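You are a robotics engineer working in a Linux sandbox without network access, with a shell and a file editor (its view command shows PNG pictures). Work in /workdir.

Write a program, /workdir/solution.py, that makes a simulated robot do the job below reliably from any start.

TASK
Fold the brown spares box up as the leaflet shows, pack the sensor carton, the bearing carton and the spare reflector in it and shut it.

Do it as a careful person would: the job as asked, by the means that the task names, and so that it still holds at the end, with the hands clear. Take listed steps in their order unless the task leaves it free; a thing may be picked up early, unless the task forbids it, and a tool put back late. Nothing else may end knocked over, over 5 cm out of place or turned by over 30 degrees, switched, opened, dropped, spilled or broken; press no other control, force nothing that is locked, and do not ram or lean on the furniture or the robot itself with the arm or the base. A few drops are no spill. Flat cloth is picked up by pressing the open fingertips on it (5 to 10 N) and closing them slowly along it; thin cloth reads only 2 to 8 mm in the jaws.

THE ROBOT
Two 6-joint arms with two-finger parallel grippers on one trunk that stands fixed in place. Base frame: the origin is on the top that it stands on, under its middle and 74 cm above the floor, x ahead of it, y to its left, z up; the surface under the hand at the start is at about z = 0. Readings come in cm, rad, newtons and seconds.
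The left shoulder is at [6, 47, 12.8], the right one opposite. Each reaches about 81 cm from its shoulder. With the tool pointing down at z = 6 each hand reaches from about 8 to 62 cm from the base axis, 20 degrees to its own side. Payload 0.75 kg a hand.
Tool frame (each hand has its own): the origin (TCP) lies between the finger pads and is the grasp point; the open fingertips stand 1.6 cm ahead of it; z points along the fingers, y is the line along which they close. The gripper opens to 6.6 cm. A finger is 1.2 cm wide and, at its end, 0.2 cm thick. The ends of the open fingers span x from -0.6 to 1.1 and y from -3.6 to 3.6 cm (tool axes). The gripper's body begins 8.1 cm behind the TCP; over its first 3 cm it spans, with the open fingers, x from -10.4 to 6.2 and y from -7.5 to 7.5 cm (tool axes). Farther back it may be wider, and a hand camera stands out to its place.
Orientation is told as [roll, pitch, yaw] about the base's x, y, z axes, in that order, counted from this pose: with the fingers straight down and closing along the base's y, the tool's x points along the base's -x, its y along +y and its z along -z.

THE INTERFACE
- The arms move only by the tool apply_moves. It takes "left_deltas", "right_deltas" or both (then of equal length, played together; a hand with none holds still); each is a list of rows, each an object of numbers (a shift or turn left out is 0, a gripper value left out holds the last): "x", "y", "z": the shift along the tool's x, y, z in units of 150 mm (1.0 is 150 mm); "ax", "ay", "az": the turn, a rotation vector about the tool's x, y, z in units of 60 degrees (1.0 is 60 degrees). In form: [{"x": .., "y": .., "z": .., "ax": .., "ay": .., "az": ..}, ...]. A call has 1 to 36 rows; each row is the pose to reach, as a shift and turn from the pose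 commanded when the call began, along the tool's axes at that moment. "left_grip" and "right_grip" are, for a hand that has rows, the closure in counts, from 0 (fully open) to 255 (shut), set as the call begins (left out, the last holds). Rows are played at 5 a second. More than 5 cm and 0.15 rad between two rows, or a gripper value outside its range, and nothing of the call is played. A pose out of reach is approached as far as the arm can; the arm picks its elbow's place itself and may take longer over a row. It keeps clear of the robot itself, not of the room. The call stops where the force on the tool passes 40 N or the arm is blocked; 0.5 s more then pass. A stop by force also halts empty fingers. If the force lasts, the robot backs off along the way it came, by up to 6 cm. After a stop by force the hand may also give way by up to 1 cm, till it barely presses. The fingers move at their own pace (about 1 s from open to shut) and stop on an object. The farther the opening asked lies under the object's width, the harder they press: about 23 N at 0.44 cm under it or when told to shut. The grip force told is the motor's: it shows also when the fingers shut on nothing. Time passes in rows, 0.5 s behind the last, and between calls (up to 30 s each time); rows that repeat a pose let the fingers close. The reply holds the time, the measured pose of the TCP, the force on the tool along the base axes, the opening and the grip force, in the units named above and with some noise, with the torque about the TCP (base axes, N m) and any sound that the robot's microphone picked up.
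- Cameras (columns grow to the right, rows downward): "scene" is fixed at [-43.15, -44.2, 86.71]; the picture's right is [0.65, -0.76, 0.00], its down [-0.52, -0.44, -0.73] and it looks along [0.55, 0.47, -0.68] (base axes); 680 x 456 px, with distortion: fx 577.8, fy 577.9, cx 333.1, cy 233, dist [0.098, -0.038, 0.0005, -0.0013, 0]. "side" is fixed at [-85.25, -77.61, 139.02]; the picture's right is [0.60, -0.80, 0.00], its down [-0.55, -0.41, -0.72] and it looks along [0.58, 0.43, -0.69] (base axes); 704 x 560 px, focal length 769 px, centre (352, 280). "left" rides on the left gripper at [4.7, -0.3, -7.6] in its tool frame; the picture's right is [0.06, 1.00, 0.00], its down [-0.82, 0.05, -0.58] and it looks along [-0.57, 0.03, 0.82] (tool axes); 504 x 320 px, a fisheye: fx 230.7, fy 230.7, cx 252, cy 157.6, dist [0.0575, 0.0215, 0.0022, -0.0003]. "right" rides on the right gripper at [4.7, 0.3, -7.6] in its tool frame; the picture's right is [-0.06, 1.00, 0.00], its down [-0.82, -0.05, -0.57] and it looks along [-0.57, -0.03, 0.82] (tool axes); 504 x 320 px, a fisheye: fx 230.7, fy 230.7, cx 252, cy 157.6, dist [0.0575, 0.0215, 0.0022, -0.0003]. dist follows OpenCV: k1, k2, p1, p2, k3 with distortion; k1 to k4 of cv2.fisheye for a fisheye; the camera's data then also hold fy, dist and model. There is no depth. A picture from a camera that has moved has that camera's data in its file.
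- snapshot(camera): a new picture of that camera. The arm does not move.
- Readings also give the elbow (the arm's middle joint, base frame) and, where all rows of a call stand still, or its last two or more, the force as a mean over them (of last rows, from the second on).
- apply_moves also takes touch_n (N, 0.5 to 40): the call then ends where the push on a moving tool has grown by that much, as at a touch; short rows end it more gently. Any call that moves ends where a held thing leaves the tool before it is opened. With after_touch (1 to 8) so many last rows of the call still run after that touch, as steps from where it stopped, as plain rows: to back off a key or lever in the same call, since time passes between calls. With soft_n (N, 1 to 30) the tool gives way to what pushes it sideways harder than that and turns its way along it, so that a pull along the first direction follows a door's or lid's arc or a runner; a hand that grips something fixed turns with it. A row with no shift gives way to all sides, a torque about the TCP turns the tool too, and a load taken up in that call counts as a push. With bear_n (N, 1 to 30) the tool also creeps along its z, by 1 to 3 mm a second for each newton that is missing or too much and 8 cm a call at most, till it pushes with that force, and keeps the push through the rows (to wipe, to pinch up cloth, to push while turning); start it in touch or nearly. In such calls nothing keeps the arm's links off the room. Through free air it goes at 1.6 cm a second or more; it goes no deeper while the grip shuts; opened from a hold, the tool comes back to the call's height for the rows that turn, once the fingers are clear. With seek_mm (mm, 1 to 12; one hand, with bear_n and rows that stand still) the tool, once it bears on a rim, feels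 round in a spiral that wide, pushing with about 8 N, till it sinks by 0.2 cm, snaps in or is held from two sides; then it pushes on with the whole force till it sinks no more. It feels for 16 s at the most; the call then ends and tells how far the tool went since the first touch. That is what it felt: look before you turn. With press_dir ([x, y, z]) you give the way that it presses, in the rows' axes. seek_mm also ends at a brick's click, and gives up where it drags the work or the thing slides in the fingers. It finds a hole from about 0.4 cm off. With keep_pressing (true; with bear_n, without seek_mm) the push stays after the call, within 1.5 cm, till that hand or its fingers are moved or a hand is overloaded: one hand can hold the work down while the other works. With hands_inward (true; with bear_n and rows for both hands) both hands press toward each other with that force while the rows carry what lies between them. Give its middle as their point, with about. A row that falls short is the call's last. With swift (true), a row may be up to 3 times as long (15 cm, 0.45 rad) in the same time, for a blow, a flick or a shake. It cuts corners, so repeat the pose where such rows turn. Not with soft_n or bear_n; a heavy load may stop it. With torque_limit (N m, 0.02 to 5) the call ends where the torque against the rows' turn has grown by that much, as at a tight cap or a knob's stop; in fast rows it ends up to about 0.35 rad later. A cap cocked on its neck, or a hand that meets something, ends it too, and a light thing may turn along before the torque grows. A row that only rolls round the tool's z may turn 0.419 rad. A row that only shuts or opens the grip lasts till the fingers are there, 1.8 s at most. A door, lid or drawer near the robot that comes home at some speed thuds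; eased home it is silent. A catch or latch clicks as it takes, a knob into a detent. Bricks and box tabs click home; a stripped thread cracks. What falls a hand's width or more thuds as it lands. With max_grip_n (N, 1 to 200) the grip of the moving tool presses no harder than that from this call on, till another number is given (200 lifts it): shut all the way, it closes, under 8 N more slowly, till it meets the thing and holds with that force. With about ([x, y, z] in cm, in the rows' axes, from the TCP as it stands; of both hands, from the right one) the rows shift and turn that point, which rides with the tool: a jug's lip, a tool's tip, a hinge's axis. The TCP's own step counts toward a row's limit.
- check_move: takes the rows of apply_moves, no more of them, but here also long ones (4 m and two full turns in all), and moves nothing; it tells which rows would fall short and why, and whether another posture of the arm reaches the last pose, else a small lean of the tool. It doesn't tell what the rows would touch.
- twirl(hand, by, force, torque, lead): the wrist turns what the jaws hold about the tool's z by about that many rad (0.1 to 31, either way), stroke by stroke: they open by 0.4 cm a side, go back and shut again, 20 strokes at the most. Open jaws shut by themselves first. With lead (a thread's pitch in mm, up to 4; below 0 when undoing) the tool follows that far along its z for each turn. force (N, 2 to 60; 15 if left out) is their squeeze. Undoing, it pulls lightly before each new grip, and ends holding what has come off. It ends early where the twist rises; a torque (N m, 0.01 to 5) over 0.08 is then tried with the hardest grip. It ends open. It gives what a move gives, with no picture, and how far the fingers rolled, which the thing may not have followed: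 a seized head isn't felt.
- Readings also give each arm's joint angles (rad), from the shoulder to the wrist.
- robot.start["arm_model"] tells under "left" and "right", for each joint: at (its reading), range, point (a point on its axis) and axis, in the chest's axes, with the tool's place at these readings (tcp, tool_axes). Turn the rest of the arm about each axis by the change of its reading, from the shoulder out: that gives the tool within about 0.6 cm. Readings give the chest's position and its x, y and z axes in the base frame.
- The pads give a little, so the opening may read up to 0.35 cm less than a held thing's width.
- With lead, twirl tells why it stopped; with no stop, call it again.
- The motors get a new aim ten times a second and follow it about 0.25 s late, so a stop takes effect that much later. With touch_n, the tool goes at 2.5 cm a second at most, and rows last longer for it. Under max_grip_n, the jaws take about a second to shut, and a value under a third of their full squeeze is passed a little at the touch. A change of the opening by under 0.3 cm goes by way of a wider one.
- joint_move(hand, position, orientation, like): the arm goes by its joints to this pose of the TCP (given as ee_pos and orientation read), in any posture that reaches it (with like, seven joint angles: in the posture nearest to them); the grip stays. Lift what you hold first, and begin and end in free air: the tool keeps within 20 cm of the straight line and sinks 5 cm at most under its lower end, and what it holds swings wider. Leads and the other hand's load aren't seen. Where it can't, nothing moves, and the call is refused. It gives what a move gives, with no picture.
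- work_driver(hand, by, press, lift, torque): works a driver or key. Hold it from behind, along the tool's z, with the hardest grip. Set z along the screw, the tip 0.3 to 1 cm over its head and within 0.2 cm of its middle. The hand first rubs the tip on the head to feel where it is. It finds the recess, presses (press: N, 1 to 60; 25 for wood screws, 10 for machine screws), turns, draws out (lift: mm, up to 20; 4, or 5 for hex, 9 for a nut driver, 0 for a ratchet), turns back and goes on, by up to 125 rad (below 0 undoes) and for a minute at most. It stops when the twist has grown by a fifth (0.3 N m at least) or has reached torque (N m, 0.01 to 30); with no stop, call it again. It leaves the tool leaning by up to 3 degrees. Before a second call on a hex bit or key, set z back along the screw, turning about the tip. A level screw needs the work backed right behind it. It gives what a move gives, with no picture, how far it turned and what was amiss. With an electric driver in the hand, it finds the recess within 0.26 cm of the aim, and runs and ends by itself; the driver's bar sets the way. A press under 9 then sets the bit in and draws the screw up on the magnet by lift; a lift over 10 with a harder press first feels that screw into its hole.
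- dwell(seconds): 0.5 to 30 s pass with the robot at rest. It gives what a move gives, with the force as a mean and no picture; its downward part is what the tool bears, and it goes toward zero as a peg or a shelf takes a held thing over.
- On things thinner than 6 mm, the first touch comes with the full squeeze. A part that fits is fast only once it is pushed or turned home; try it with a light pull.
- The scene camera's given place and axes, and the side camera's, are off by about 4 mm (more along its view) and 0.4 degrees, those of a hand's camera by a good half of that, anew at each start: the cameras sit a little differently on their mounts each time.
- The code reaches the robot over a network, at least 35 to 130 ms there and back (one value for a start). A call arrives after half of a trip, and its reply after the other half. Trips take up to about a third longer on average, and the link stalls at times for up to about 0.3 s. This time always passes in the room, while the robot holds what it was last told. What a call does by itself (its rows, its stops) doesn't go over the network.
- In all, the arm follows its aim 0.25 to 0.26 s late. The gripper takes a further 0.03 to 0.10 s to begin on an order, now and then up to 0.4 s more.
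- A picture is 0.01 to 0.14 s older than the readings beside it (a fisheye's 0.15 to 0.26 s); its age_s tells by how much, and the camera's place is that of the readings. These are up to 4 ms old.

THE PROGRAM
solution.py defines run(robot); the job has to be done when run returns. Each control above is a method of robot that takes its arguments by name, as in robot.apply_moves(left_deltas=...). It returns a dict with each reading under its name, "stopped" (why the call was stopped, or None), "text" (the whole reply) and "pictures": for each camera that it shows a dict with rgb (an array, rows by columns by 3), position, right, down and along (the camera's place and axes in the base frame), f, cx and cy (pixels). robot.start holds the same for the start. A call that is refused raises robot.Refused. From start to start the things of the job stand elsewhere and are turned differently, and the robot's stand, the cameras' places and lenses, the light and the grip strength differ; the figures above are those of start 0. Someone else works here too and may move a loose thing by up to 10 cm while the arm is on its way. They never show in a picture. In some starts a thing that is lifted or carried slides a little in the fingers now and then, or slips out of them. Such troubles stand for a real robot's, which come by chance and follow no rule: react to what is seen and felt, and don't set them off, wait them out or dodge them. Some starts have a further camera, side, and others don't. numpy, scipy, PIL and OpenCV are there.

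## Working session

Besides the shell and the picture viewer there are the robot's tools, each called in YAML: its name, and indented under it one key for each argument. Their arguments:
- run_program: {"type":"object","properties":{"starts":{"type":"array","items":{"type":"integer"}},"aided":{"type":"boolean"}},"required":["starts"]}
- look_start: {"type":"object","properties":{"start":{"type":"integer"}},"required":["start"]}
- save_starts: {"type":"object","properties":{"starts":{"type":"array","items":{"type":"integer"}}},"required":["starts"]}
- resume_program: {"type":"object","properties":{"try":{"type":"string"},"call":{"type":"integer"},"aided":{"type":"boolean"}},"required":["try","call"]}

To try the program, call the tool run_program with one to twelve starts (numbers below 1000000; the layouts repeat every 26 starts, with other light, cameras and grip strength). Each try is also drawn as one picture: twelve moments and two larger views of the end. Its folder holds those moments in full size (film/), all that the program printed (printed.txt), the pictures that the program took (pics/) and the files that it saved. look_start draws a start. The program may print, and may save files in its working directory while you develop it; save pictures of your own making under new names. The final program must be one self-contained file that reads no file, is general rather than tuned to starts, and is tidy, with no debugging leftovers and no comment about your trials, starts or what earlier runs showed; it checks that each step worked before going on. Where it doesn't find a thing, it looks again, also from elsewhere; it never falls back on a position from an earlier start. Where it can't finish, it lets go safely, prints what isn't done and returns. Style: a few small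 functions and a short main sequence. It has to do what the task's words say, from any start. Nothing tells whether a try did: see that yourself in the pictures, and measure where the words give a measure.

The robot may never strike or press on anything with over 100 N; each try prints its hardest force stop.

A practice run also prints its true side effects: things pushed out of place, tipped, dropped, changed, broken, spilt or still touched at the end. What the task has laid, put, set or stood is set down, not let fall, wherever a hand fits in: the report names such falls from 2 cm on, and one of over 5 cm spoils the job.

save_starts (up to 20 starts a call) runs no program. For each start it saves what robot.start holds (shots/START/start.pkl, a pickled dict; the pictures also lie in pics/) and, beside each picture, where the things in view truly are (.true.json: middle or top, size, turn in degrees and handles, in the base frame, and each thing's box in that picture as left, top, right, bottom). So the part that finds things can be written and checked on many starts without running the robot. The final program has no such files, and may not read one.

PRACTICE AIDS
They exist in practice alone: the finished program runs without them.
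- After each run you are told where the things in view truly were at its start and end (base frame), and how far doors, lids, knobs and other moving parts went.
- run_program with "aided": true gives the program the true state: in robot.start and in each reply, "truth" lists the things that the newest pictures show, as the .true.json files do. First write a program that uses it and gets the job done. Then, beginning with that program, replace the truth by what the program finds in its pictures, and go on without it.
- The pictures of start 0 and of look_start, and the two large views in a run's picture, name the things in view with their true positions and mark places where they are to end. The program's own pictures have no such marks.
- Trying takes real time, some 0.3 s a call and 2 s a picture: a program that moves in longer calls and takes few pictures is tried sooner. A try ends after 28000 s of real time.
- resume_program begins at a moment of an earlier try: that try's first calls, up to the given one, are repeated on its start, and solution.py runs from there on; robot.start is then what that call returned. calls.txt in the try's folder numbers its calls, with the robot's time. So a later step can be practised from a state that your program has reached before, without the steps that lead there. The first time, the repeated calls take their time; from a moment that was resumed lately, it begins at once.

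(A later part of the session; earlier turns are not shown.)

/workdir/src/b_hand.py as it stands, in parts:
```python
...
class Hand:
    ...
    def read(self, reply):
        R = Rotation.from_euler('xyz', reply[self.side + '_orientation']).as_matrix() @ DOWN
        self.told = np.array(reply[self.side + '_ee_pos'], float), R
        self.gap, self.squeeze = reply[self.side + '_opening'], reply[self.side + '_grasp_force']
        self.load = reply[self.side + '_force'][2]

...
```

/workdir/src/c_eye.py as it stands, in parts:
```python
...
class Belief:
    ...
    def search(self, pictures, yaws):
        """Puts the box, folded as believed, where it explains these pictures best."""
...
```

run_program:
  starts: [1,7,19,16,4,5,8,9]
  aided: true

```text
start 1: the program ran to its end; ended at 1163 s after 593 calls; force stops 0; side effects: spares box roll is still touched; picture: runs/068_start1/film.png
truly, at the start (base frame, cm): brown spares box middle [10.5, -16.2, 0.2], turned 169.0 degrees; sensor carton middle [5.9, 30.7, 1.5], turned 2.0 degrees; brown spares box inside top [10.4, -16.3, 0.3], turned 169.0 degrees; bearing carton middle [5.8, 22.7, 1.4], turned 2.0 degrees; spare reflector middle [5.7, 14.7, 1.3], turned -5.0 degrees; orange wiper middle [30.2, 40.7, 1.9], its own corners [[20.3, 38.6, 2.6], [21.5, 46.3, 0.1], [40.1, 50.6, 0.1], [27.3, 36.2, 1.0]], 28% lying open; blue t-shirt middle [52.2, 42.6, 4.6], its own corners (two of the hem, then the upper outer ends) [[42.3, 46.9, 0.2], [45.5, 45.0, 0.1], [42.5, 38.6, 3.1], [42.5, 40.1, 0.4]], the middle of its top edge [58.0, 40.4, 7.9], 13% lying open; brown spares box left lid wing middle [16.4, -38.6, 0.2], turned to 0.0 degrees (shut 90.0, open 0.0); brown spares box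 left back ear middle [19.4, -28.6, 0.2], turned to 0.0 degrees (shut 90.0, open 0.0); brown spares box left side middle [21.3, -18.2, 0.2], turned to 0.0 degrees (shut 90.0, open 0.0); brown spares box lid middle [6.6, -36.4, 0.2], turned to 0.0 degrees (shut 90.0, open 0.0); leaflet middle [43.3, -7.2, 13.3], turned -98.0 degrees; brown spares box back wall middle [8.5, -26.6, 0.2], turned to -0.0 degrees (shut 90.0, open 0.0); spares tray middle [5.8, 22.7, 0.7], turned -1.0 degrees
truly, at the end (base frame, cm): brown spares box middle [19.2, -5.7, 0.2], turned -179.0 degrees; sensor carton middle [16.8, -8.9, 1.4], turned 1.0 degrees; brown spares box inside top [19.2, -5.8, 0.3], turned -179.0 degrees; bearing carton middle [23.8, -6.1, 1.3], turned 1.0 degrees; spare reflector middle [16.3, -3.3, 1.2], turned 1.0 degrees; brown spares box wall top middle [19.1, 2.2, 5.0], turned to 82.0 degrees (shut 90.0, open 0.0); brown spares box inner wall middle [19.1, 1.8, 2.7], turned to 97.1 degrees (shut 90.0, open 0.0); brown spares box front wall middle [19.1, 2.5, 2.6], turned to 89.5 degrees (shut 90.0, open 0.0); brown spares box left front ear middle [24.8, 2.3, 2.6], turned to 89.9 degrees (shut 90.0, open 0.0); brown spares box left side middle [27.9, -5.5, 2.6], turned to 88.8 degrees (shut 90.0, open 0.0); brown spares box right side middle [10.5, -5.9, 2.6], turned to 88.8 degrees (shut 90.0, open 0.0); brown spares box lid flap middle [19.4, -14.0, 19.4], turned to 77.0 degrees (shut 90.0, open 0.0); brown spares box left back ear middle [25.4, -13.4, 2.6], turned to 89.2 degrees (shut 90.0, open 0.0); brown spares box right back ear middle [13.4, -13.6, 2.6], turned to 89.3 degrees (shut 90.0, open 0.0); brown spares box back wall middle [19.5, -15.4, 2.0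], turned to 50.1 degrees (shut 90.0, open 0.0); brown spares box lid middle [19.5, -16.4, 11.5], turned to 43.5 degrees (shut 90.0, open 0.0)
truly, parts that move: brown spares box left lid wing turns from 90 (shut) to 0 (open) degrees: 0 at the start, -0.2 to 143.8 on the way, 85.2 at the end; brown spares box left back ear turns from 90 (shut) to 0 (open) degrees: 0 at the start, -0.1 to 150.5 on the way, 89.2 at the end; brown spares box left side turns from 90 (shut) to 0 (open) degrees: 0 at the start, 0 to 132.1 on the way, 88.8 at the end; brown spares box lid turns from 90 (shut) to 0 (open) degrees: 0 at the start, -1.6 to 76.5 on the way, 43.5 at the end; brown spares box back wall turns from 90 (shut) to 0 (open) degrees: -0 at the start, -1.7 to 90.8 on the way, 50.1 at the end; brown spares box right lid wing turns from 90 (shut) to 0 (open) degrees: 0 at the start, 0 to 146.3 on the way, 86.8 at the end; brown spares box left front ear turns from 90 (shut) to 0 (open) degrees: -0 at the start, -1 to 147.4 on the way, 89.9 at the end; brown spares box right back ear turns from 90 (shut) to 0 (open) degrees: 0 at the start, -0.4 to 150.7 on the way, 89.3 at the end

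start 7: the program ran to its end; ended at 922 s after 400 calls; force stops 1, the hardest at 45 N; side effects: none; picture: runs/068_start7/film.png
truly, at the start (base frame, cm): brown spares box middle [7.3, -16.9, 0.2], turned 167.0 degrees; sensor carton middle [25.7, 15.9, 1.5], turned -80.0 degrees; brown spares box inside top [7.3, -17.1, 0.3], turned 167.0 degrees; bearing carton middle [17.8, 14.9, 1.4], turned -80.0 degrees; spare reflector middle [9.9, 14.0, 1.3], turned -87.0 degrees; leaflet middle [47.4, -14.0, 13.3], turned -100.0 degrees; brown spares box left side middle [18.1, -19.4, 0.2], turned to -0.0 degrees (shut 90.0, open 0.0); spares tray middle [17.8, 14.9, 0.7], turned -83.0 degrees; brown spares box left front ear middle [20.5, -8.9, 0.2], turned to -0.0 degrees (shut 90.0, open 0.0); brown spares box left back ear middle [15.7, -29.7, 0.2], turned to 0.0 degrees (shut 90.0, open 0.0); orange wiper middle [35.2, 35.7, 1.9], its own corners [[25.3, 33.6, 2.6], [26.5, 41.3, 0.1], [45.1, 45.6, 0.1], [32.3, 31.2, 1.0]], 28% lying open; brown spares box inner wall middle [10.9, -1.3, 0.2], turned to 0.0 degrees (shut 90.0, open 0.0); brown spares box left lid wing middle [12.4, -39.6, 0.2], turned to 0.0 degrees (shut 90.0, open 0.0); brown spares box wall top middle [10.3, -4.0, 0.2], turned to -0.0 degrees (shut 90.0, open 0.0); brown spares box front wall middle [9.7, -6.6, 0.2], turned to -0.0 degrees (shut 90.0, open 0.0); brown spares box back wall middle [4.9, -27.2, 0.2], turned to -0.0 degrees (shut 90.0, open 0.0)
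truly, at the end (base frame, cm): brown spares box middle [16.9, -15.8, 0.2], turned 179.0 degrees; sensor carton middle [25.7, 15.9, 1.5], turned -80.0 degrees; brown spares box inside top [16.9, -15.9, 0.3], turned 179.0 degrees; bearing carton middle [17.8, 14.9, 1.4], turned -80.0 degrees; spare reflector middle [9.9, 14.0, 1.3], turned -87.0 degrees; brown spares box inner wall middle [17.0, -3.5, 4.7], turned to 31.3 degrees (shut 90.0, open 0.0); brown spares box right front ear middle [10.6, -7.5, 3.2], turned to 82.5 degrees (shut 90.0, open 0.0); brown spares box wall top middle [17.0, -3.0, 2.1], turned to 53.3 degrees (shut 90.0, open 0.0); brown spares box left front ear middle [23.3, -7.6, 3.2], turned to 82.5 degrees (shut 90.0, open 0.0); brown spares box front wall middle [17.0, -5.3, 1.0], turned to 20.1 degrees (shut 90.0, open 0.0); brown spares box right side middle [7.7, -15.7, 2.5], turned to 76.6 degrees (shut 90.0, open 0.0); brown spares box left side middle [26.1, -15.8, 2.5], turned to 76.9 degrees (shut 90.0, open 0.0); brown spares box right back ear middle [10.2, -23.6, 3.1], turned to 87.5 degrees (shut 90.0, open 0.0); brown spares box left back ear middle [23.4, -23.8, 3.1], turned to 86.7 degrees (shut 90.0, open 0.0); brown spares box back wall middle [16.8, -26.3, 0.2], turned to -0.1 degrees (shut 90.0, open 0.0); spares tray middle [17.8, 14.9, 0.7], turned -83.0 degrees
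truly, parts that move: brown spares box left side turns from 90 (shut) to 0 (open) degrees: -0 at the start, -0 to 132.5 on the way, 76.9 at the end; brown spares box left front ear turns from 90 (shut) to 0 (open) degrees: -0 at the start, -0.6 to 146.3 on the way, 82.5 at the end; brown spares box left back ear turns from 90 (shut) to 0 (open) degrees: 0 at the start, -2.4 to 149.2 on the way, 86.7 at the end; brown spares box inner wall turns from 90 (shut) to 0 (open) degrees: 0 at the start, 0 to 104.8 on the way, 31.3 at the end; brown spares box left lid wing turns from 90 (shut) to 0 (open) degrees: 0 at the start, 0 to 0.4 on the way, 0.3 at the end; brown spares box wall top turns from 90 (shut) to 0 (open) degrees: -0 at the start, -0.5 to 98.4 on the way, 53.3 at the end; brown spares box front wall turns from 90 (shut) to 0 (open) degrees: -0 at the start, -1.8 to 90.6 on the way, 20.1 at the end; brown spares box back wall turns from 90 (shut) to 0 (open) degrees: -0 at the start, -1.7 to 0.8 on the way, -0.1 at the end

start 19: the program ran to its end; ended at 957 s after 402 calls; force stops 0; side effects: none; picture: runs/068_start19/film.png
truly, at the start (base frame, cm): brown spares box middle [17.9, -19.7, 0.2], turned 142.0 degrees; sensor carton middle [14.5, 24.5, 1.5], turned 8.0 degrees; brown spares box inside top [17.8, -19.8, 0.3], turned 142.0 degrees; bearing carton middle [15.2, 16.5, 1.4], turned 8.0 degrees; spare reflector middle [15.9, 8.5, 1.3], turned 1.0 degrees; leaflet middle [48.2, -20.0, 13.3], turned -88.0 degrees; brown spares box left front ear middle [33.3, -18.1, 0.2], turned to -0.0 degrees (shut 90.0, open 0.0); brown spares box wall top middle [26.1, -9.2, 0.2], turned to -0.0 degrees (shut 90.0, open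 0.0); brown spares box front wall middle [24.5, -11.4, 0.2], turned to -0.0 degrees (shut 90.0, open 0.0); brown spares box inner wall middle [27.8, -7.1, 0.2], turned to 0.0 degrees (shut 90.0, open 0.0); brown spares box left side middle [26.7, -26.5, 0.2], turned to 0.0 degrees (shut 90.0, open 0.0); brown spares box right front ear middle [15.8, -4.4, 0.2], turned to -0.0 degrees (shut 90.0, open 0.0); spares tray middle [15.2, 16.5, 0.7], turned 5.0 degrees; brown spares box right side middle [9.2, -12.9, 0.2], turned to 0.0 degrees (shut 90.0, open 0.0); brown spares box left back ear middle [20.2, -34.8, 0.2], turned to 0.0 degrees (shut 90.0, open 0.0); brown spares box back wall middle [11.4, -28.0, 0.2], turned to -0.0 degrees (shut 90.0, open 0.0)
truly, at the end (base frame, cm): brown spares box middle [18.3, -17.2, 0.2], turned -180.0 degrees; sensor carton middle [14.5, 24.5, 1.5], turned 8.0 degrees; brown spares box inside top [18.3, -17.4, 0.3], turned -180.0 degrees; bearing carton middle [15.2, 16.5, 1.4], turned 8.0 degrees; spare reflector middle [15.9, 8.5, 1.3], turned 1.0 degrees; brown spares box inner wall middle [18.2, -3.2, 5.2], turned to 1.7 degrees (shut 90.0, open 0.0); brown spares box wall top middle [18.2, -4.9, 3.1], turned to 17.8 degrees (shut 90.0, open 0.0); brown spares box right front ear middle [11.8, -9.4, 3.2], turned to 88.2 degrees (shut 90.0, open 0.0); brown spares box front wall middle [18.2, -7.1, 1.5], turned to 33.5 degrees (shut 90.0, open 0.0); brown spares box left front ear middle [24.7, -9.3, 3.2], turned to 87.7 degrees (shut 90.0, open 0.0); brown spares box right side middle [9.0, -17.3, 2.5], turned to 75.8 degrees (shut 90.0, open 0.0); brown spares box right back ear middle [11.7, -25.2, 3.1], turned to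 87.6 degrees (shut 90.0, open 0.0); brown spares box left back ear middle [25.0, -25.2, 3.1], turned to 87.2 degrees (shut 90.0, open 0.0); brown spares box left side middle [27.5, -17.2, 2.5], turned to 75.8 degrees (shut 90.0, open 0.0); brown spares box back wall middle [18.4, -27.8, 0.2], turned to -0.0 degrees (shut 90.0, open 0.0); brown spares box lid middle [18.4, -37.9, 0.2], turned to 0.0 degrees (shut 90.0, open 0.0)
truly, parts that move: brown spares box left front ear turns from 90 (shut) to 0 (open) degrees: -0 at the start, -1.1 to 148.9 on the way, 87.7 at the end; brown spares box wall top turns from 90 (shut) to 0 (open) degrees: -0 at the start, -0.4 to 35.7 on the way, 17.8 at the end; brown spares box front wall turns from 90 (shut) to 0 (open) degrees: -0 at the start, -1 to 74.8 on the way, 33.5 at the end; brown spares box inner wall turns from 90 (shut) to 0 (open) degrees: 0 at the start, 0 to 14 on the way, 1.7 at the end; brown spares box left side turns from 90 (shut) to 0 (open) degrees: 0 at the start, 0 to 130.4 on the way, 75.8 at the end; brown spares box right front ear turns from 90 (shut) to 0 (open) degrees: -0 at the start, -1.2 to 149.7 on the way, 88.2 at the end; brown spares box right side turns from 90 (shut) to 0 (open) degrees: 0 at the start, 0 to 130.3 on the way, 75.8 at the end; brown spares box left back ear turns from 90 (shut) to 0 (open) degrees: 0 at the start, -0.3 to 148.3 on the way, 87.2 at the end

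start 16: the program ran to its end; ended at 1277 s after 617 calls; force stops 1, the hardest at 40 N; side effects: none; picture: runs/068_start16/film.png
truly, at the start (base frame, cm): brown spares box middle [15.7, 1.9, 0.2], turned 179.0 degrees; sensor carton middle [25.9, 30.8, 1.5], turned 78.0 degrees; brown spares box inside top [15.7, 1.7, 0.3], turned 179.0 degrees; bearing carton middle [33.6, 28.8, 1.4], turned 78.0 degrees; spare reflector middle [41.4, 26.8, 1.3], turned 71.0 degrees; brown spares box left side middle [26.8, 1.7, 0.2], turned to 0.0 degrees (shut 90.0, open 0.0); brown spares box left back ear middle [26.5, -8.8, 0.2], turned to 0.0 degrees (shut 90.0, open 0.0); leaflet middle [48.7, -7.1, 13.3], turned -79.0 degrees; brown spares box left front ear middle [27.0, 12.4, 0.2], turned to -0.0 degrees (shut 90.0, open 0.0); orange wiper middle [35.2, 50.7, 1.9], its own corners [[25.3, 48.6, 2.6], [26.5, 56.3, 0.1], [45.1, 60.6, 0.1], [32.3, 46.3, 1.0]], 28% lying open; spares tray middle [33.6, 28.8, 0.7], turned 75.0 degrees; brown spares box back wall middle [15.5, -8.7, 0.2], turned to -0.0 degrees (shut 90.0, open 0.0); brown spares box front wall middle [15.9, 12.5, 0.2], turned to -0.0 degrees (shut 90.0, open 0.0); brown spares box wall top middle [16.0, 15.2, 0.2], turned to -0.0 degrees (shut 90.0, open 0.0); brown spares box left lid wing middle [25.3, -19.2, 0.2], turned to 0.0 degrees (shut 90.0, open 0.0); brown spares box inner wall middle [16.0, 17.9, 0.2], turned to 0.0 degrees (shut 90.0, open 0.0)
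truly, at the end (base frame, cm): brown spares box middle [20.1, 1.1, 0.2], turned -177.0 degrees; sensor carton middle [17.1, -2.5, 1.4], turned 3.0 degrees; brown spares box inside top [20.1, 0.9, 0.3], turned -177.0 degrees; bearing carton middle [24.8, 0.7, 1.3], turned 94.0 degrees; spare reflector middle [17.1, 2.9, 1.2], turned 2.0 degrees; orange wiper middle [35.2, 50.7, 1.9], its own corners [[25.3, 48.6, 2.6], [26.5, 56.3, 0.1], [45.1, 60.6, 0.1], [32.3, 46.3, 1.0]], 28% lying open; spares tray middle [33.6, 28.8, 0.7], turned 75.0 degrees; blue t-shirt middle [57.1, 52.6, 4.6], its own corners (two of the hem, then the upper outer ends) [[47.3, 56.9, 0.2], [50.5, 55.1, 0.1], [47.4, 48.6, 3.1], [47.5, 50.1, 0.4]], the middle of its top edge [63.0, 50.5, 7.9], 13% lying open; brown spares box lid middle [20.6, -8.0, 11.3], turned to 53.1 degrees (shut 90.0, open 0.0); brown spares box lid flap middle [20.4, -4.2, 19.7], turned to 45.2 degrees (shut 90.0, open 0.0); brown spares box left lid wing middle [28.9, -5.7, 11.2], turned to 82.8 degrees (shut 90.0, open 0.0); brown spares box right lid wing middle [12.1, -6.5, 11.2], turned to 84.2 degrees (shut 90.0, open 0.0); brown spares box back wall middle [20.6, -8.5, 2.1], turned to 52.1 degrees (shut 90.0, open 0.0); brown spares box left back ear middle [26.5, -6.5, 2.6], turned to 87.5 degrees (shut 90.0, open 0.0); leaflet middle [48.7, -7.1, 13.3], turned -79.0 degrees; brown spares box right back ear middle [14.6, -7.0, 2.6], turned to 89.4 degrees (shut 90.0, open 0.0)
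truly, parts that move: brown spares box left side turns from 90 (shut) to 0 (open) degrees: 0 at the start, 0 to 133 on the way, 88.9 at the end; brown spares box left back ear turns from 90 (shut) to 0 (open) degrees: 0 at the start, 0 to 147.6 on the way, 87.5 at the end; brown spares box left front ear turns from 90 (shut) to 0 (open) degrees: -0 at the start, -1.4 to 145.5 on the way, 89.6 at the end; brown spares box back wall turns from 90 (shut) to 0 (open) degrees: -0 at the start, -1.7 to 90.6 on the way, 52.1 at the end; brown spares box front wall turns from 90 (shut) to 0 (open) degrees: -0 at the start, -3 to 90.7 on the way, 89.4 at the end; brown spares box wall top turns from 90 (shut) to 0 (open) degrees: -0 at the start, -0.4 to 97.7 on the way, 84.8 at the end; brown spares box left lid wing turns from 90 (shut) to 0 (open) degrees: 0 at the start, -0.2 to 140.6 on the way, 82.8 at the end; brown spares box inner wall turns from 90 (shut) to 0 (open) degrees: 0 at the start, 0 to 107.7 on the way, 94.3 at the end

start 4: the program ran to its end; ended at 1321 s after 677 calls; force stops 0; side effects: spares box roll is still touched; picture: runs/068_start4/film.png
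truly, at the start (base frame, cm): brown spares box middle [13.9, -18.1, 0.2], turned -169.0 degrees; sensor carton middle [26.3, 10.7, 1.5], turned 110.0 degrees; brown spares box inside top [14.0, -18.2, 0.3], turned -169.0 degrees; bearing carton middle [34.0, 13.0, 1.4], turned 110.0 degrees; spare reflector middle [41.6, 15.4, 1.3], turned 103.0 degrees; leaflet middle [49.0, -21.3, 13.3], turned -89.0 degrees; brown spares box left side middle [24.8, -15.9, 0.2], turned to 0.0 degrees (shut 90.0, open 0.0); spares tray middle [34.0, 13.0, 0.7], turned 107.0 degrees; brown spares box left front ear middle [22.6, -5.3, 0.2], turned to -0.0 degrees (shut 90.0, open 0.0); brown spares box left back ear middle [26.8, -26.2, 0.2], turned to 0.0 degrees (shut 90.0, open 0.0); brown spares box front wall middle [11.8, -7.7, 0.2], turned to -0.0 degrees (shut 90.0, open 0.0); brown spares box wall top middle [11.3, -5.0, 0.2], turned to -0.0 degrees (shut 90.0, open 0.0); orange wiper middle [35.2, 35.7, 1.9], its own corners [[25.3, 33.6, 2.6], [26.5, 41.3, 0.1], [45.1, 45.6, 0.1], [32.3, 31.3, 1.0]], 28% lying open; brown spares box inner wall middle [10.7, -2.4, 0.2], turned to 0.0 degrees (shut 90.0, open 0.0); brown spares box back wall middle [16.0, -28.4, 0.2], turned to -0.0 degrees (shut 90.0, open 0.0); brown spares box left lid wing middle [27.9, -36.6, 0.2], turned to 0.0 degrees (shut 90.0, open 0.0)
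truly, at the end (base frame, cm): brown spares box middle [19.2, -5.6, 0.2], turned -180.0 degrees; sensor carton middle [16.3, -8.9, 1.4], turned -180.0 degrees; brown spares box inside top [19.2, -5.7, 0.3], turned -180.0 degrees; bearing carton middle [23.4, -6.2, 1.3], turned 0.0 degrees; spare reflector middle [16.0, -3.4, 1.2], turned 0.0 degrees; brown spares box wall top middle [19.1, 2.3, 5.0], turned to 83.1 degrees (shut 90.0, open 0.0); brown spares box inner wall middle [19.1, 1.9, 2.7], turned to 96.0 degrees (shut 90.0, open 0.0); brown spares box front wall middle [19.1, 2.6, 2.6], turned to 89.7 degrees (shut 90.0, open 0.0); brown spares box right front ear middle [13.3, 2.2, 2.6], turned to 90.0 degrees (shut 90.0, open 0.0); brown spares box left front ear middle [24.9, 2.3, 2.6], turned to 90.0 degrees (shut 90.0, open 0.0); brown spares box right side middle [10.5, -5.6, 2.6], turned to 88.8 degrees (shut 90.0, open 0.0); brown spares box left side middle [27.9, -5.5, 2.6], turned to 88.8 degrees (shut 90.0, open 0.0); brown spares box lid flap middle [19.2, -14.1, 19.3], turned to 81.4 degrees (shut 90.0, open 0.0); brown spares box right back ear middle [13.2, -13.5, 2.6], turned to 88.3 degrees (shut 90.0, open 0.0); brown spares box left back ear middle [25.2, -13.4, 2.6], turned to 88.3 degrees (shut 90.0, open 0.0); brown spares box back wall middle [19.2, -15.3, 2.0], turned to 49.5 degrees (shut 90.0, open 0.0)
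truly, parts that move: brown spares box left side turns from 90 (shut) to 0 (open) degrees: 0 at the start, 0 to 132 on the way, 88.8 at the end; brown spares box left front ear turns from 90 (shut) to 0 (open) degrees: -0 at the start, -1.1 to 148.2 on the way, 90 at the end; brown spares box left back ear turns from 90 (shut) to 0 (open) degrees: 0 at the start, -0.7 to 149.1 on the way, 88.3 at the end; brown spares box front wall turns from 90 (shut) to 0 (open) degrees: -0 at the start, -1.3 to 90.6 on the way, 89.7 at the end; brown spares box wall top turns from 90 (shut) to 0 (open) degrees: -0 at the start, -0.4 to 97.9 on the way, 83.1 at the end; brown spares box inner wall turns from 90 (shut) to 0 (open) degrees: 0 at the start, 0 to 107.6 on the way, 96 at the end; brown spares box back wall turns from 90 (shut) to 0 (open) degrees: -0 at the start, -1.8 to 90.8 on the way, 49.5 at the end; brown spares box left lid wing turns from 90 (shut) to 0 (open) degrees: 0 at the start, 0 to 141.8 on the way, 84.1 at the end

start 5: the program ran to its end; ended at 1287 s after 631 calls; force stops 0; side effects: none; picture: runs/068_start5/film.png
truly, at the start (base frame, cm): brown spares box middle [20.8, -12.3, 0.2], turned -170.0 degrees; sensor carton middle [9.0, 15.6, 1.5], turned 178.0 degrees; brown spares box inside top [20.8, -12.4, 0.3], turned -170.0 degrees; bearing carton middle [9.6, 23.6, 1.4], turned 178.0 degrees; spare reflector middle [10.3, 31.6, 1.3], turned 171.0 degrees; brown spares box lid flap middle [25.8, -42.1, 0.2], turned to 0.0 degrees (shut 90.0, open 0.0); brown spares box left lid wing middle [34.2, -31.2, 0.2], turned to 0.0 degrees (shut 90.0, open 0.0); orange wiper middle [35.2, 40.7, 1.9], its own corners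 [[25.3, 38.6, 2.6], [26.5, 46.3, 0.1], [45.1, 50.6, 0.1], [32.3, 36.2, 1.0]], 28% lying open; brown spares box lid middle [24.2, -32.6, 0.2], turned to 0.0 degrees (shut 90.0, open 0.0); blue t-shirt middle [57.2, 42.6, 4.6], its own corners (two of the hem, then the upper outer ends) [[47.3, 46.9, 0.2], [50.5, 45.0, 0.1], [47.5, 38.6, 3.1], [47.5, 40.1, 0.4]], the middle of its top edge [63.0, 40.4, 7.9], 13% lying open; brown spares box left back ear middle [33.4, -20.8, 0.2], turned to 0.0 degrees (shut 90.0, open 0.0); brown spares box right lid wing middle [14.4, -34.6, 0.2], turned to 0.0 degrees (shut 90.0, open 0.0); brown spares box back wall middle [22.6, -22.7, 0.2], turned to -0.0 degrees (shut 90.0, open 0.0); leaflet middle [47.1, -11.3, 13.3], turned -79.0 degrees; brown spares box right back ear middle [11.7, -24.5, 0.2], turned to 0.0 degrees (shut 90.0, open 0.0); brown spares box left side middle [31.7, -10.4, 0.2], turned to 0.0 degrees (shut 90.0, open 0.0)
truly, at the end (base frame, cm): brown spares box middle [19.6, -6.1, 0.2], turned -180.0 degrees; sensor carton middle [17.0, -9.2, 1.4], turned -179.0 degrees; brown spares box inside top [19.6, -6.3, 0.3], turned -180.0 degrees; bearing carton middle [24.2, -6.3, 1.3], turned 178.0 degrees; spare reflector middle [16.7, -3.8, 1.2], turned -179.0 degrees; orange wiper middle [35.2, 40.7, 1.9], its own corners [[25.3, 38.6, 2.6], [26.5, 46.3, 0.1], [45.1, 50.6, 0.1], [32.3, 36.2, 1.0]], 28% lying open; blue t-shirt middle [57.2, 42.6, 4.6], its own corners (two of the hem, then the upper outer ends) [[47.3, 46.9, 0.2], [50.5, 45.0, 0.1], [47.5, 38.6, 3.1], [47.5, 40.1, 0.4]], the middle of its top edge [63.0, 40.4, 7.9], 13% lying open; brown spares box left back ear middle [25.6, -13.9, 2.6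], turned to 89.5 degrees (shut 90.0, open 0.0); brown spares box back wall middle [19.6, -14.3, 2.6], turned to 88.2 degrees (shut 90.0, open 0.0); brown spares box right back ear middle [13.6, -13.9, 2.6], turned to 89.5 degrees (shut 90.0, open 0.0); leaflet middle [47.5, -11.3, 13.3], turned -80.0 degrees; spares tray middle [9.6, 23.6, 0.7], turned 175.0 degrees; brown spares box lid middle [19.6, -6.7, 4.6], turned to 94.2 degrees (shut 90.0, open 0.0); brown spares box left lid wing middle [27.9, -6.5, 2.8], turned to 87.8 degrees (shut 90.0, open 0.0); brown spares box left side middle [28.3, -6.1, 2.6], turned to 89.6 degrees (shut 90.0, open 0.0); brown spares box right lid wing middle [11.3, -6.5, 2.8], turned to 87.8 degrees (shut 90.0, open 0.0)
truly, parts that move: brown spares box lid flap turns from 90 (shut) to 0 (open) degrees: 0 at the start, -18.2 to 137.9 on the way, 85.6 at the end; brown spares box left lid wing turns from 90 (shut) to 0 (open) degrees: 0 at the start, -0.1 to 142.3 on the way, 87.8 at the end; brown spares box lid turns from 90 (shut) to 0 (open) degrees: 0 at the start, -2.3 to 94.2 on the way, 94.2 at the end; brown spares box left back ear turns from 90 (shut) to 0 (open) degrees: 0 at the start, -0.1 to 149.5 on the way, 89.5 at the end; brown spares box right lid wing turns from 90 (shut) to 0 (open) degrees: 0 at the start, 0 to 146.4 on the way, 87.8 at the end; brown spares box back wall turns from 90 (shut) to 0 (open) degrees: -0 at the start, -1.7 to 90.6 on the way, 88.2 at the end; brown spares box right back ear turns from 90 (shut) to 0 (open) degrees: 0 at the start, -0.8 to 151.1 on the way, 89.5 at the end; brown spares box left side turns from 90 (shut) to 0 (open) degrees: 0 at the start, 0 to 131.2 on the way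, 89.6 at the end

start 8: the program ran to its end; ended at 1242 s after 625 calls; force stops 1, the hardest at 40 N; side effects: none; picture: runs/068_start8/film.png
truly, at the start (base frame, cm): brown spares box middle [11.3, -17.6, 0.2], turned 148.0 degrees; sensor carton middle [27.6, 16.2, 1.5], turned -84.0 degrees; brown spares box inside top [11.2, -17.7, 0.3], turned 148.0 degrees; bearing carton middle [19.6, 15.7, 1.4], turned -84.0 degrees; spare reflector middle [11.6, 15.2, 1.3], turned -91.0 degrees; leaflet middle [46.9, -22.7, 13.3], turned -96.0 degrees; brown spares box left front ear middle [26.3, -14.3, 0.2], turned to -0.0 degrees (shut 90.0, open 0.0); orange wiper middle [35.2, 35.7, 1.9], its own corners [[25.3, 33.6, 2.6], [26.5, 41.3, 0.1], [45.1, 45.6, 0.1], [32.3, 31.3, 1.0]], 28% lying open; brown spares box inner wall middle [19.7, -4.0, 0.2], turned to 0.0 degrees (shut 90.0, open 0.0); brown spares box wall top middle [18.3, -6.3, 0.2], turned to -0.0 degrees (shut 90.0, open 0.0); brown spares box front wall middle [16.8, -8.6, 0.2], turned to -0.0 degrees (shut 90.0, open 0.0); spares tray middle [19.6, 15.7, 0.7], turned -87.0 degrees; brown spares box left side middle [20.6, -23.4, 0.2], turned to -0.0 degrees (shut 90.0, open 0.0); blue t-shirt middle [57.1, 37.6, 4.6], its own corners (two of the hem, then the upper outer ends) [[47.3, 41.9, 0.2], [50.5, 40.1, 0.1], [47.4, 33.6, 3.1], [47.5, 35.1, 0.4]], the middle of its top edge [63.0, 35.5, 7.9], 13% lying open; brown spares box right front ear middle [7.6, -2.6, 0.2], turned to -0.0 degrees (shut 90.0, open 0.0); brown spares box left back ear middle [15.1, -32.4, 0.2], turned to 0.0 degrees (shut 90.0, open 0.0)
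truly, at the end (base frame, cm): brown spares box middle [20.2, -0.7, 0.2], turned -180.0 degrees; sensor carton middle [17.7, -3.8, 1.4], turned 1.0 degrees; brown spares box inside top [20.2, -0.9, 0.3], turned -180.0 degrees; bearing carton middle [24.7, -1.0, 1.3], turned -90.0 degrees; spare reflector middle [17.2, 1.8, 1.2], turned 1.0 degrees; orange wiper middle [35.2, 35.7, 1.9], its own corners [[25.3, 33.6, 2.6], [26.5, 41.3, 0.1], [45.1, 45.6, 0.1], [32.3, 31.3, 1.0]], 28% lying open; leaflet middle [46.9, -22.7, 13.3], turned -96.0 degrees; blue t-shirt middle [57.1, 37.6, 4.6], its own corners (two of the hem, then the upper outer ends) [[47.3, 41.9, 0.2], [50.5, 40.1, 0.1], [47.4, 33.6, 3.1], [47.5, 35.1, 0.4]], the middle of its top edge [63.0, 35.5, 7.9], 13% lying open; brown spares box lid middle [20.2, -10.5, 11.5], turned to 48.8 degrees (shut 90.0, open 0.0); brown spares box lid flap middle [20.2, -7.2, 19.4], turned to 65.6 degrees (shut 90.0, open 0.0); brown spares box left lid wing middle [28.7, -8.6, 11.4], turned to 82.3 degrees (shut 90.0, open 0.0); brown spares box right lid wing middle [11.8, -8.7, 11.4], turned to 84.2 degrees (shut 90.0, open 0.0); brown spares box back wall middle [20.2, -10.4, 2.0], turned to 51.6 degrees (shut 90.0, open 0.0); brown spares box left back ear middle [26.2, -8.6, 2.6], turned to 87.6 degrees (shut 90.0, open 0.0); spares tray middle [19.6, 15.7, 0.7], turned -87.0 degrees; brown spares box right back ear middle [14.2, -8.6, 2.6], turned to 89.2 degrees (shut 90.0, open 0.0)
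truly, parts that move: brown spares box left front ear turns from 90 (shut) to 0 (open) degrees: -0 at the start, -1.1 to 145.9 on the way, 89.6 at the end; brown spares box inner wall turns from 90 (shut) to 0 (open) degrees: 0 at the start, 0 to 108.3 on the way, 96.4 at the end; brown spares box wall top turns from 90 (shut) to 0 (open) degrees: -0 at the start, -0.4 to 98.3 on the way, 82.7 at the end; brown spares box front wall turns from 90 (shut) to 0 (open) degrees: -0 at the start, -1.6 to 90.6 on the way, 89.4 at the end; brown spares box left side turns from 90 (shut) to 0 (open) degrees: -0 at the start, -0 to 133.1 on the way, 88.8 at the end; brown spares box right front ear turns from 90 (shut) to 0 (open) degrees: -0 at the start, -0.6 to 149.1 on the way, 89.6 at the end; brown spares box left back ear turns from 90 (shut) to 0 (open) degrees: 0 at the start, -0.1 to 147.8 on the way, 87.6 at the end; brown spares box left lid wing turns from 90 (shut) to 0 (open) degrees: 0 at the start, -0.3 to 139.4 on the way, 82.3 at the end

start 9: the program ran to its end; ended at 1199 s after 605 calls; force stops 1, the hardest at 42 N; side effects: none; picture: runs/068_start9/film.png
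truly, at the start (base frame, cm): brown spares box middle [17.3, -22.3, 0.2], turned -175.0 degrees; sensor carton middle [34.7, 11.8, 1.5], turned -91.0 degrees; brown spares box inside top [17.3, -22.5, 0.3], turned -175.0 degrees; bearing carton middle [26.7, 12.4, 1.4], turned -91.0 degrees; spare reflector middle [18.7, 13.0, 1.3], turned -98.0 degrees; spares tray middle [26.7, 12.4, 0.7], turned -94.0 degrees; brown spares box left front ear middle [27.3, -10.6, 0.2], turned to -0.0 degrees (shut 90.0, open 0.0); leaflet middle [48.7, -24.8, 13.3], turned -94.0 degrees; brown spares box left side middle [28.3, -21.3, 0.2], turned to 0.0 degrees (shut 90.0, open 0.0); brown spares box inner wall middle [15.9, -6.3, 0.2], turned to 0.0 degrees (shut 90.0, open 0.0); brown spares box wall top middle [16.1, -9.0, 0.2], turned to -0.0 degrees (shut 90.0, open 0.0); brown spares box left back ear middle [29.2, -31.8, 0.2], turned to 0.0 degrees (shut 90.0, open 0.0); brown spares box front wall middle [16.3, -11.7, 0.2], turned to -0.0 degrees (shut 90.0, open 0.0); brown spares box back wall middle [18.2, -32.8, 0.2], turned to -0.0 degrees (shut 90.0, open 0.0); brown spares box left lid wing middle [29.1, -42.3, 0.2], turned to 0.0 degrees (shut 90.0, open 0.0); orange wiper middle [35.2, 35.7, 1.9], its own corners [[25.3, 33.6, 2.6], [26.5, 41.3, 0.1], [45.1, 45.6, 0.1], [32.3, 31.3, 1.0]], 28% lying open
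truly, at the end (base frame, cm): brown spares box middle [19.7, -0.1, 0.2], turned -178.0 degrees; sensor carton middle [16.7, -3.4, 1.4], turned -177.0 degrees; brown spares box inside top [19.7, -0.3, 0.3], turned -178.0 degrees; bearing carton middle [23.8, -0.5, 1.3], turned -178.0 degrees; spare reflector middle [16.2, 2.0, 1.2], turned -180.0 degrees; orange wiper middle [35.2, 35.7, 1.9], its own corners [[25.3, 33.6, 2.6], [26.5, 41.3, 0.1], [45.1, 45.6, 0.1], [32.3, 31.3, 1.0]], 28% lying open; leaflet middle [48.7, -24.8, 13.3], turned -94.0 degrees; blue t-shirt middle [57.1, 37.6, 4.6], its own corners (two of the hem, then the upper outer ends) [[47.3, 41.9, 0.2], [50.5, 40.1, 0.1], [47.4, 33.6, 3.1], [47.5, 35.1, 0.4]], the middle of its top edge [63.0, 35.5, 7.9], 13% lying open; brown spares box lid middle [20.1, -9.1, 11.3], turned to 53.5 degrees (shut 90.0, open 0.0); brown spares box left lid wing middle [28.5, -6.9, 11.1], turned to 79.4 degrees (shut 90.0, open 0.0); brown spares box lid flap middle [19.9, -5.1, 19.0], turned to 63.1 degrees (shut 90.0, open 0.0); spares tray middle [27.2, 15.5, 0.7], turned -91.0 degrees; brown spares box right lid wing middle [11.7, -7.5, 11.1], turned to 87.5 degrees (shut 90.0, open 0.0); brown spares box back wall middle [20.1, -9.7, 2.1], turned to 52.5 degrees (shut 90.0, open 0.0); brown spares box left back ear middle [26.0, -7.8, 2.6], turned to 88.1 degrees (shut 90.0, open 0.0); brown spares box right back ear middle [14.1, -8.2, 2.6], turned to 89.3 degrees (shut 90.0, open 0.0)
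truly, parts that move: brown spares box left front ear turns from 90 (shut) to 0 (open) degrees: -0 at the start, -1 to 146.2 on the way, 89.6 at the end; brown spares box left side turns from 90 (shut) to 0 (open) degrees: 0 at the start, 0 to 131.6 on the way, 89 at the end; brown spares box inner wall turns from 90 (shut) to 0 (open) degrees: 0 at the start, 0 to 107.2 on the way, 92.7 at the end; brown spares box wall top turns from 90 (shut) to 0 (open) degrees: -0 at the start, -0.4 to 98.3 on the way, 86.4 at the end; brown spares box left back ear turns from 90 (shut) to 0 (open) degrees: 0 at the start, -0.1 to 148.7 on the way, 88.1 at the end; brown spares box front wall turns from 90 (shut) to 0 (open) degrees: -0 at the start, -2.9 to 90.7 on the way, 89.4 at the end; brown spares box back wall turns from 90 (shut) to 0 (open) degrees: -0 at the start, -1.6 to 90.6 on the way, 52.5 at the end; brown spares box left lid wing turns from 90 (shut) to 0 (open) degrees: 0 at the start, 0 to 140.7 on the way, 79.4 at the end
```

```bash
cd /workdir; cat > S <<'E'
#!/usr/bin/env python3
"""S RUNNO : per start the step calls, the alarms and the last true angles"""
import sys,glob,re
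for d in sorted(glob.glob(f'/workdir/runs/{sys.argv[1]}*'),key=lambda d:int(d.split('start')[1])):
    L=open(d+'/log.txt').read().split('\n'); print('==',d.split('/')[-1],' '.join(':'.join(l.split()[1:3]) for l in L if l[:1]=='#'))
    seen=set()
    for l in L:
        if (l[:2]=='!!' and 'heard' not in l and 'left the tool' not in l and 'FAILED' not in l) or 'LOST' in l or ('FAILED' in l and not re.search('stopped in|fell short',l)): print('  ',re.sub(r'out of reach, approached as far as the arm can|\(the readings.*|the force on the tool passed its limit','',l)[:130])
        for m in re.findall(r'(?:lea|tra)\([^)]*\)',l):
            if m[:3] in seen: print('   moved',*l.split()[:2],m)
            seen.add(m[:3])
    T=dict(x for l in L if l[:2]=='  ' for x in re.findall(r' ([A-Z]+[+-]?)=(-?\d+)',l))
    if T: print('  ',' '.join(f'{k}={v}' for k,v in T.items()))
E
chmod +x S; ./S 068
```

```text
== 068_start1 0:0 1:2 2:20 3:37 4:64 5:102 6:183 7:183 8:197 9:208 10:220 11:235 12:262 13:271 14:310 15:318 16:338 17:359 18:378 19:397 20:435 21:473 22:510 CUT
   moved 159 carry:738 lea(44.1,-7.3,13.3,-97.0,0)
   !! FAILED 539 the lid has met a wall ['persist:1184', 'once:1300', 'shut_lid:1148', 'lower:1132']
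   V 555 LOST 120 0.44 [19.3 -6.5  2.1] [ 0.  -0.5  1.1] BW=92/51 LID=68/44
   V 559 LOST 120 0.51 [19.3 -6.5  2.1] [ 0.  -0.5  1.1] BW=92/51 LID=68/44
   V 563 LOST 79 0.26 [19.3 -6.5  2.1] [ 0.  -0.5  1.1] BW=92/51 LID=68/44
   V 567 LOST 85 0.31 [19.3 -6.5  2.1] [ 0.  -0.5  1.1] BW=92/51 LID=68/44
   !! FAILED 567 the box was not recognised ['once:1300', 'shut_lid:1135', 'look_at_lid:896', 'look:561']
   !! FAILED 574 a pose is out of reach ['<lambda>:1173', 'back_off:196', 'go:179', 'move:504']
   V 581 LOST 49 0.18 [19.3 -6.5  2.1] [ 0.1 -0.8  1.1] BW=92/50 LID=68/44
   V 585 LOST 115 0.43 [19.3 -6.5  2.1] [ 0.1 -0.8  1.1] BW=92/50 LID=68/44
   V 589 LOST 123 0.5 [19.3 -6.5  2.1] [ 0.1 -0.8  1.1] BW=92/50 LID=68/44
   V 593 LOST 93 0.3 [19.3 -6.5  2.1] [ 0.1 -0.8  1.1] BW=92/50 LID=68/44
   S+=90 S-=88 BE+=89 FE+=90 BE-=89 FE-=90 BW=50 FW=90 WT=82 IW=98 LID=44 W+=85 FL=77 W-=88
== 068_start4 0:0 1:3 2:21 3:38 4:65 5:139 6:252 7:252 8:266 9:277 10:289 11:304 12:331 13:340 14:376 15:384 16:404 17:425 18:444 19:463 20:506 21:550 22:594 CUT
   !! FAILED 623 the lid has met a wall ['persist:1184', 'once:1300', 'shut_lid:1148', 'lower:1132']
   V 639 LOST 96 0.49 [19.3 -6.4  0.8] [ 0.1 -0.6 -0.2] BW=92/50 LID=68/44 W-=90/86
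   V 643 LOST 96 0.48 [19.3 -6.4  0.8] [ 0.1 -0.6 -0.2] BW=92/50 LID=68/44 W-=90/86
   V 647 LOST 107 0.47 [19.3 -6.4  0.8] [ 0.1 -0.6 -0.2] BW=92/50 LID=68/44 W-=90/86
   V 651 LOST 128 0.53 [19.3 -6.4  0.8] [ 0.1 -0.6 -0.2] BW=92/50 LID=68/44 W-=90/86
   !! FAILED 651 the box was not recognised ['once:1300', 'shut_lid:1135', 'look_at_lid:896', 'look:561']
   !! FAILED 658 a pose is out of reach ['<lambda>:1173', 'back_off:196', 'go:179', 'move:504']
   V 665 LOST 99 0.49 [19.3 -6.4  0.8] [ 0.1 -0.8  0.8] BW=92/50 LID=68/43 W-=90/86
   V 669 LOST 94 0.47 [19.3 -6.4  0.8] [ 0.1 -0.8  0.8] BW=92/50 LID=68/43 W-=90/86
   V 673 LOST 106 0.46 [19.3 -6.4  0.8] [ 0.1 -0.8  0.8] BW=92/50 LID=68/43 W-=90/86
   V 677 LOST 125 0.53 [19.3 -6.4  0.8] [ 0.1 -0.8  0.8] BW=92/50 LID=68/43 W-=90/86
   S+=90 S-=90 FE+=90 BE+=89 BE-=89 FE-=90 FW=90 BW=50 WT=83 IW=96 LID=44 W+=84 FL=82 W-=86
== 068_start5 0:0 1:3 2:21 3:38 4:65 5:124 6:224 7:224 8:238 9:249 10:261 11:276 12:303 13:312 14:350 15:358 16:378 17:399 18:418 19:437 20:475 21:510 22:546 23:629 24:631
   moved 273 fold_ear:768 lea(47.5,-11.3,13.3,-80.0,0)
   S+=90 S-=88 FE+=90 BE+=89 BE-=90 FE-=90 BW=88 FW=91 WT=81 IW=99 LID=93 W+=86 FL=86 W-=88
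== 068_start7 0:0 1:2 2:20 3:37 4:64 5:122 6:169 7:169 8:183 9:194 10:206 11:221 12:248 13:257 14:342 CUT
   !! 93 stroke:698 stopped in row 13 (right hand):  at 45 N 
   V 347 LOST 145 0.59 [ 17.7 -11.1   0.8] [0.8 4.7 1.8] S+=89/77 S-=89/77 FE+=89/82 FE-=89/82 FW=90/20 WT=80/55 IW=100/31
   V 351 LOST 148 0.59 [ 17.7 -11.1   0.8] [0.8 4.7 1.8] S+=89/77 S-=89/77 FE+=89/82 FE-=89/82 FW=90/20 WT=80/55 IW=100/31
   V 355 LOST 156 0.57 [ 17.7 -11.1   0.8] [0.8 4.7 1.8] S+=89/77 S-=89/77 FE+=89/82 FE-=89/82 FW=90/20 WT=80/55 IW=100/31
   V 359 LOST 194 0.61 [ 17.7 -11.1   0.8] [0.8 4.7 1.8] S+=89/77 S-=89/77 FE+=89/82 FE-=89/82 FW=90/20 WT=80/55 IW=100/31
   !! FAILED 359 the box was not recognised ['persist:1184', 'once:1300', 'latch_front:864', 'look:561']
   V 371 LOST 147 0.58 [ 17.7 -11.1   0.8] [0.8 4.7 1.8] S+=89/77 S-=89/77 FE+=89/82 FE-=89/82 FW=90/20 WT=80/55 IW=100/31
   V 375 LOST 146 0.58 [ 17.7 -11.1   0.8] [0.8 4.7 1.8] S+=89/77 S-=89/77 FE+=89/82 FE-=89/82 FW=90/20 WT=80/55 IW=100/31
   V 379 LOST 160 0.55 [ 17.7 -11.1   0.8] [0.8 4.7 1.8] S+=89/77 S-=89/77 FE+=89/82 FE-=89/82 FW=90/20 WT=80/55 IW=100/31
   !! FAILED 383 the box was not recognised ['persist:1184', 'once:1300', 'latch_front:864', 'look:561']
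   S+=77 S-=77 FE+=82 BE+=87 BE-=88 FE-=82 FW=20 BW=-2 IW=31 WT=53
== 068_start8 0:0 1:4 2:22 3:52 4:79 5:117 6:199 7:199 8:213 9:224 10:236 11:251 12:278 13:287 14:327 15:335 16:355 17:376 18:395 19:414 20:450 21:489 22:527 CUT
   !! 543 lower:1130 stopped in row 2 (right hand):  at 40 N 
   !! FAILED 580 the lid has met a wall ['persist:1184', 'once:1300', 'shut_lid:1148', 'lower:1132']
   V 596 LOST 85 0.36 [19.3 -4.6  1. ] [-0.3 -0.5  1. ] S+=94/89 BE+=95/88 BW=92/51 LID=65/48 FL=81/66
   V 600 LOST 89 0.39 [19.3 -4.6  1. ] [-0.3 -0.5  1. ] S+=94/89 BE+=95/88 BW=92/51 LID=65/48 FL=81/66
   V 604 LOST 114 0.48 [19.3 -4.6  1. ] [-0.3 -0.5  1. ] S+=94/89 BE+=95/88 BW=92/51 LID=65/48 FL=81/66
   !! FAILED 615 the lid has met a wall ['persist:1184', 'once:1300', 'shut_lid:1139', 'lower:1132']
   S+=89 S-=89 FE+=90 BE+=88 BE-=89 FE-=90 FW=90 IW=97 WT=82 BW=52 LID=49 W+=82 FL=65 W-=84
== 068_start9 0:0 1:3 2:21 3:38 4:65 5:103 6:159 7:159 8:173 9:184 10:196 11:211 12:238 13:247 14:282 15:290 16:310 17:331 18:350 19:369 20:412 21:455 22:493 CUT
   V 558 LOST 58 0.43 [19.2 -6.1  0.8] [-0.7 -6.   1.8] BE+=93/116 BE-=89/116 WT=80/86 IW=100/93 BW=89/76 LID=68/57 W+=89/85 W-=90/85
   moved 585 hold_down:650 tra(27.1,15.4,0.7,-91.0,0)
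   !! 596 lower:1130 stopped in row 4 (right hand):  at 42 N 
   S+=88 S-=89 FE+=90 BE+=89 BE-=89 FW=90 FE-=90 IW=93 WT=87 BW=52 LID=54 W+=80 FL=63 W-=88
== 068_start16 0:0 1:3 2:21 3:51 4:78 5:131 6:178 7:178 8:192 9:203 10:215 11:230 12:257 13:266 14:311 15:319 16:339 17:360 18:379 19:398 20:434 21:472 22:509 CUT
   !! 564 lower:1130 stopped in row 2 (right hand):  at 40 N 
   V 596 LOST 42 0.26 [19.8 -6.   3.1] [-0.4 -7.   0.1] BE+=91/103 BE-=88/103 WT=81/85 IW=100/94 BW=89/68 LID=68/59 W-=91/84 FL=88/45
   V 600 LOST 44 0.28 [19.8 -6.   3.1] [-0.4 -7.1  0.1] BE+=91/103 BE-=88/103 WT=81/85 IW=100/94 BW=89/68 LID=68/58 W-=91/84 FL=88/45
   V 604 LOST 84 0.49 [19.8 -6.   3.1] [-0.4 -7.1  0.1] BE+=91/103 BE-=88/103 WT=81/85 IW=100/94 BW=89/68 LID=68/58 W-=91/84 FL=88/45
   !! FAILED 608 the box was not recognised ['persist:1184', 'once:1300', 'shut_lid:1143', 'look:561']
   S+=88 S-=88 FE+=90 BE+=88 FW=90 IW=94 BE-=90 FE-=91 BW=52 WT=85 LID=53 W+=83 FL=45 W-=86
== 068_start19 0:0 1:2 2:20 3:67 4:94 5:153 6:200 7:200 8:214 9:225 10:237 11:252 12:308 13:318 14:368 CUT
   S+=76 S-=76 FE+=88 BE+=88 BE-=88 FE-=89 FW=34 BW=0 LID=-0 WT=18 IW=2
```

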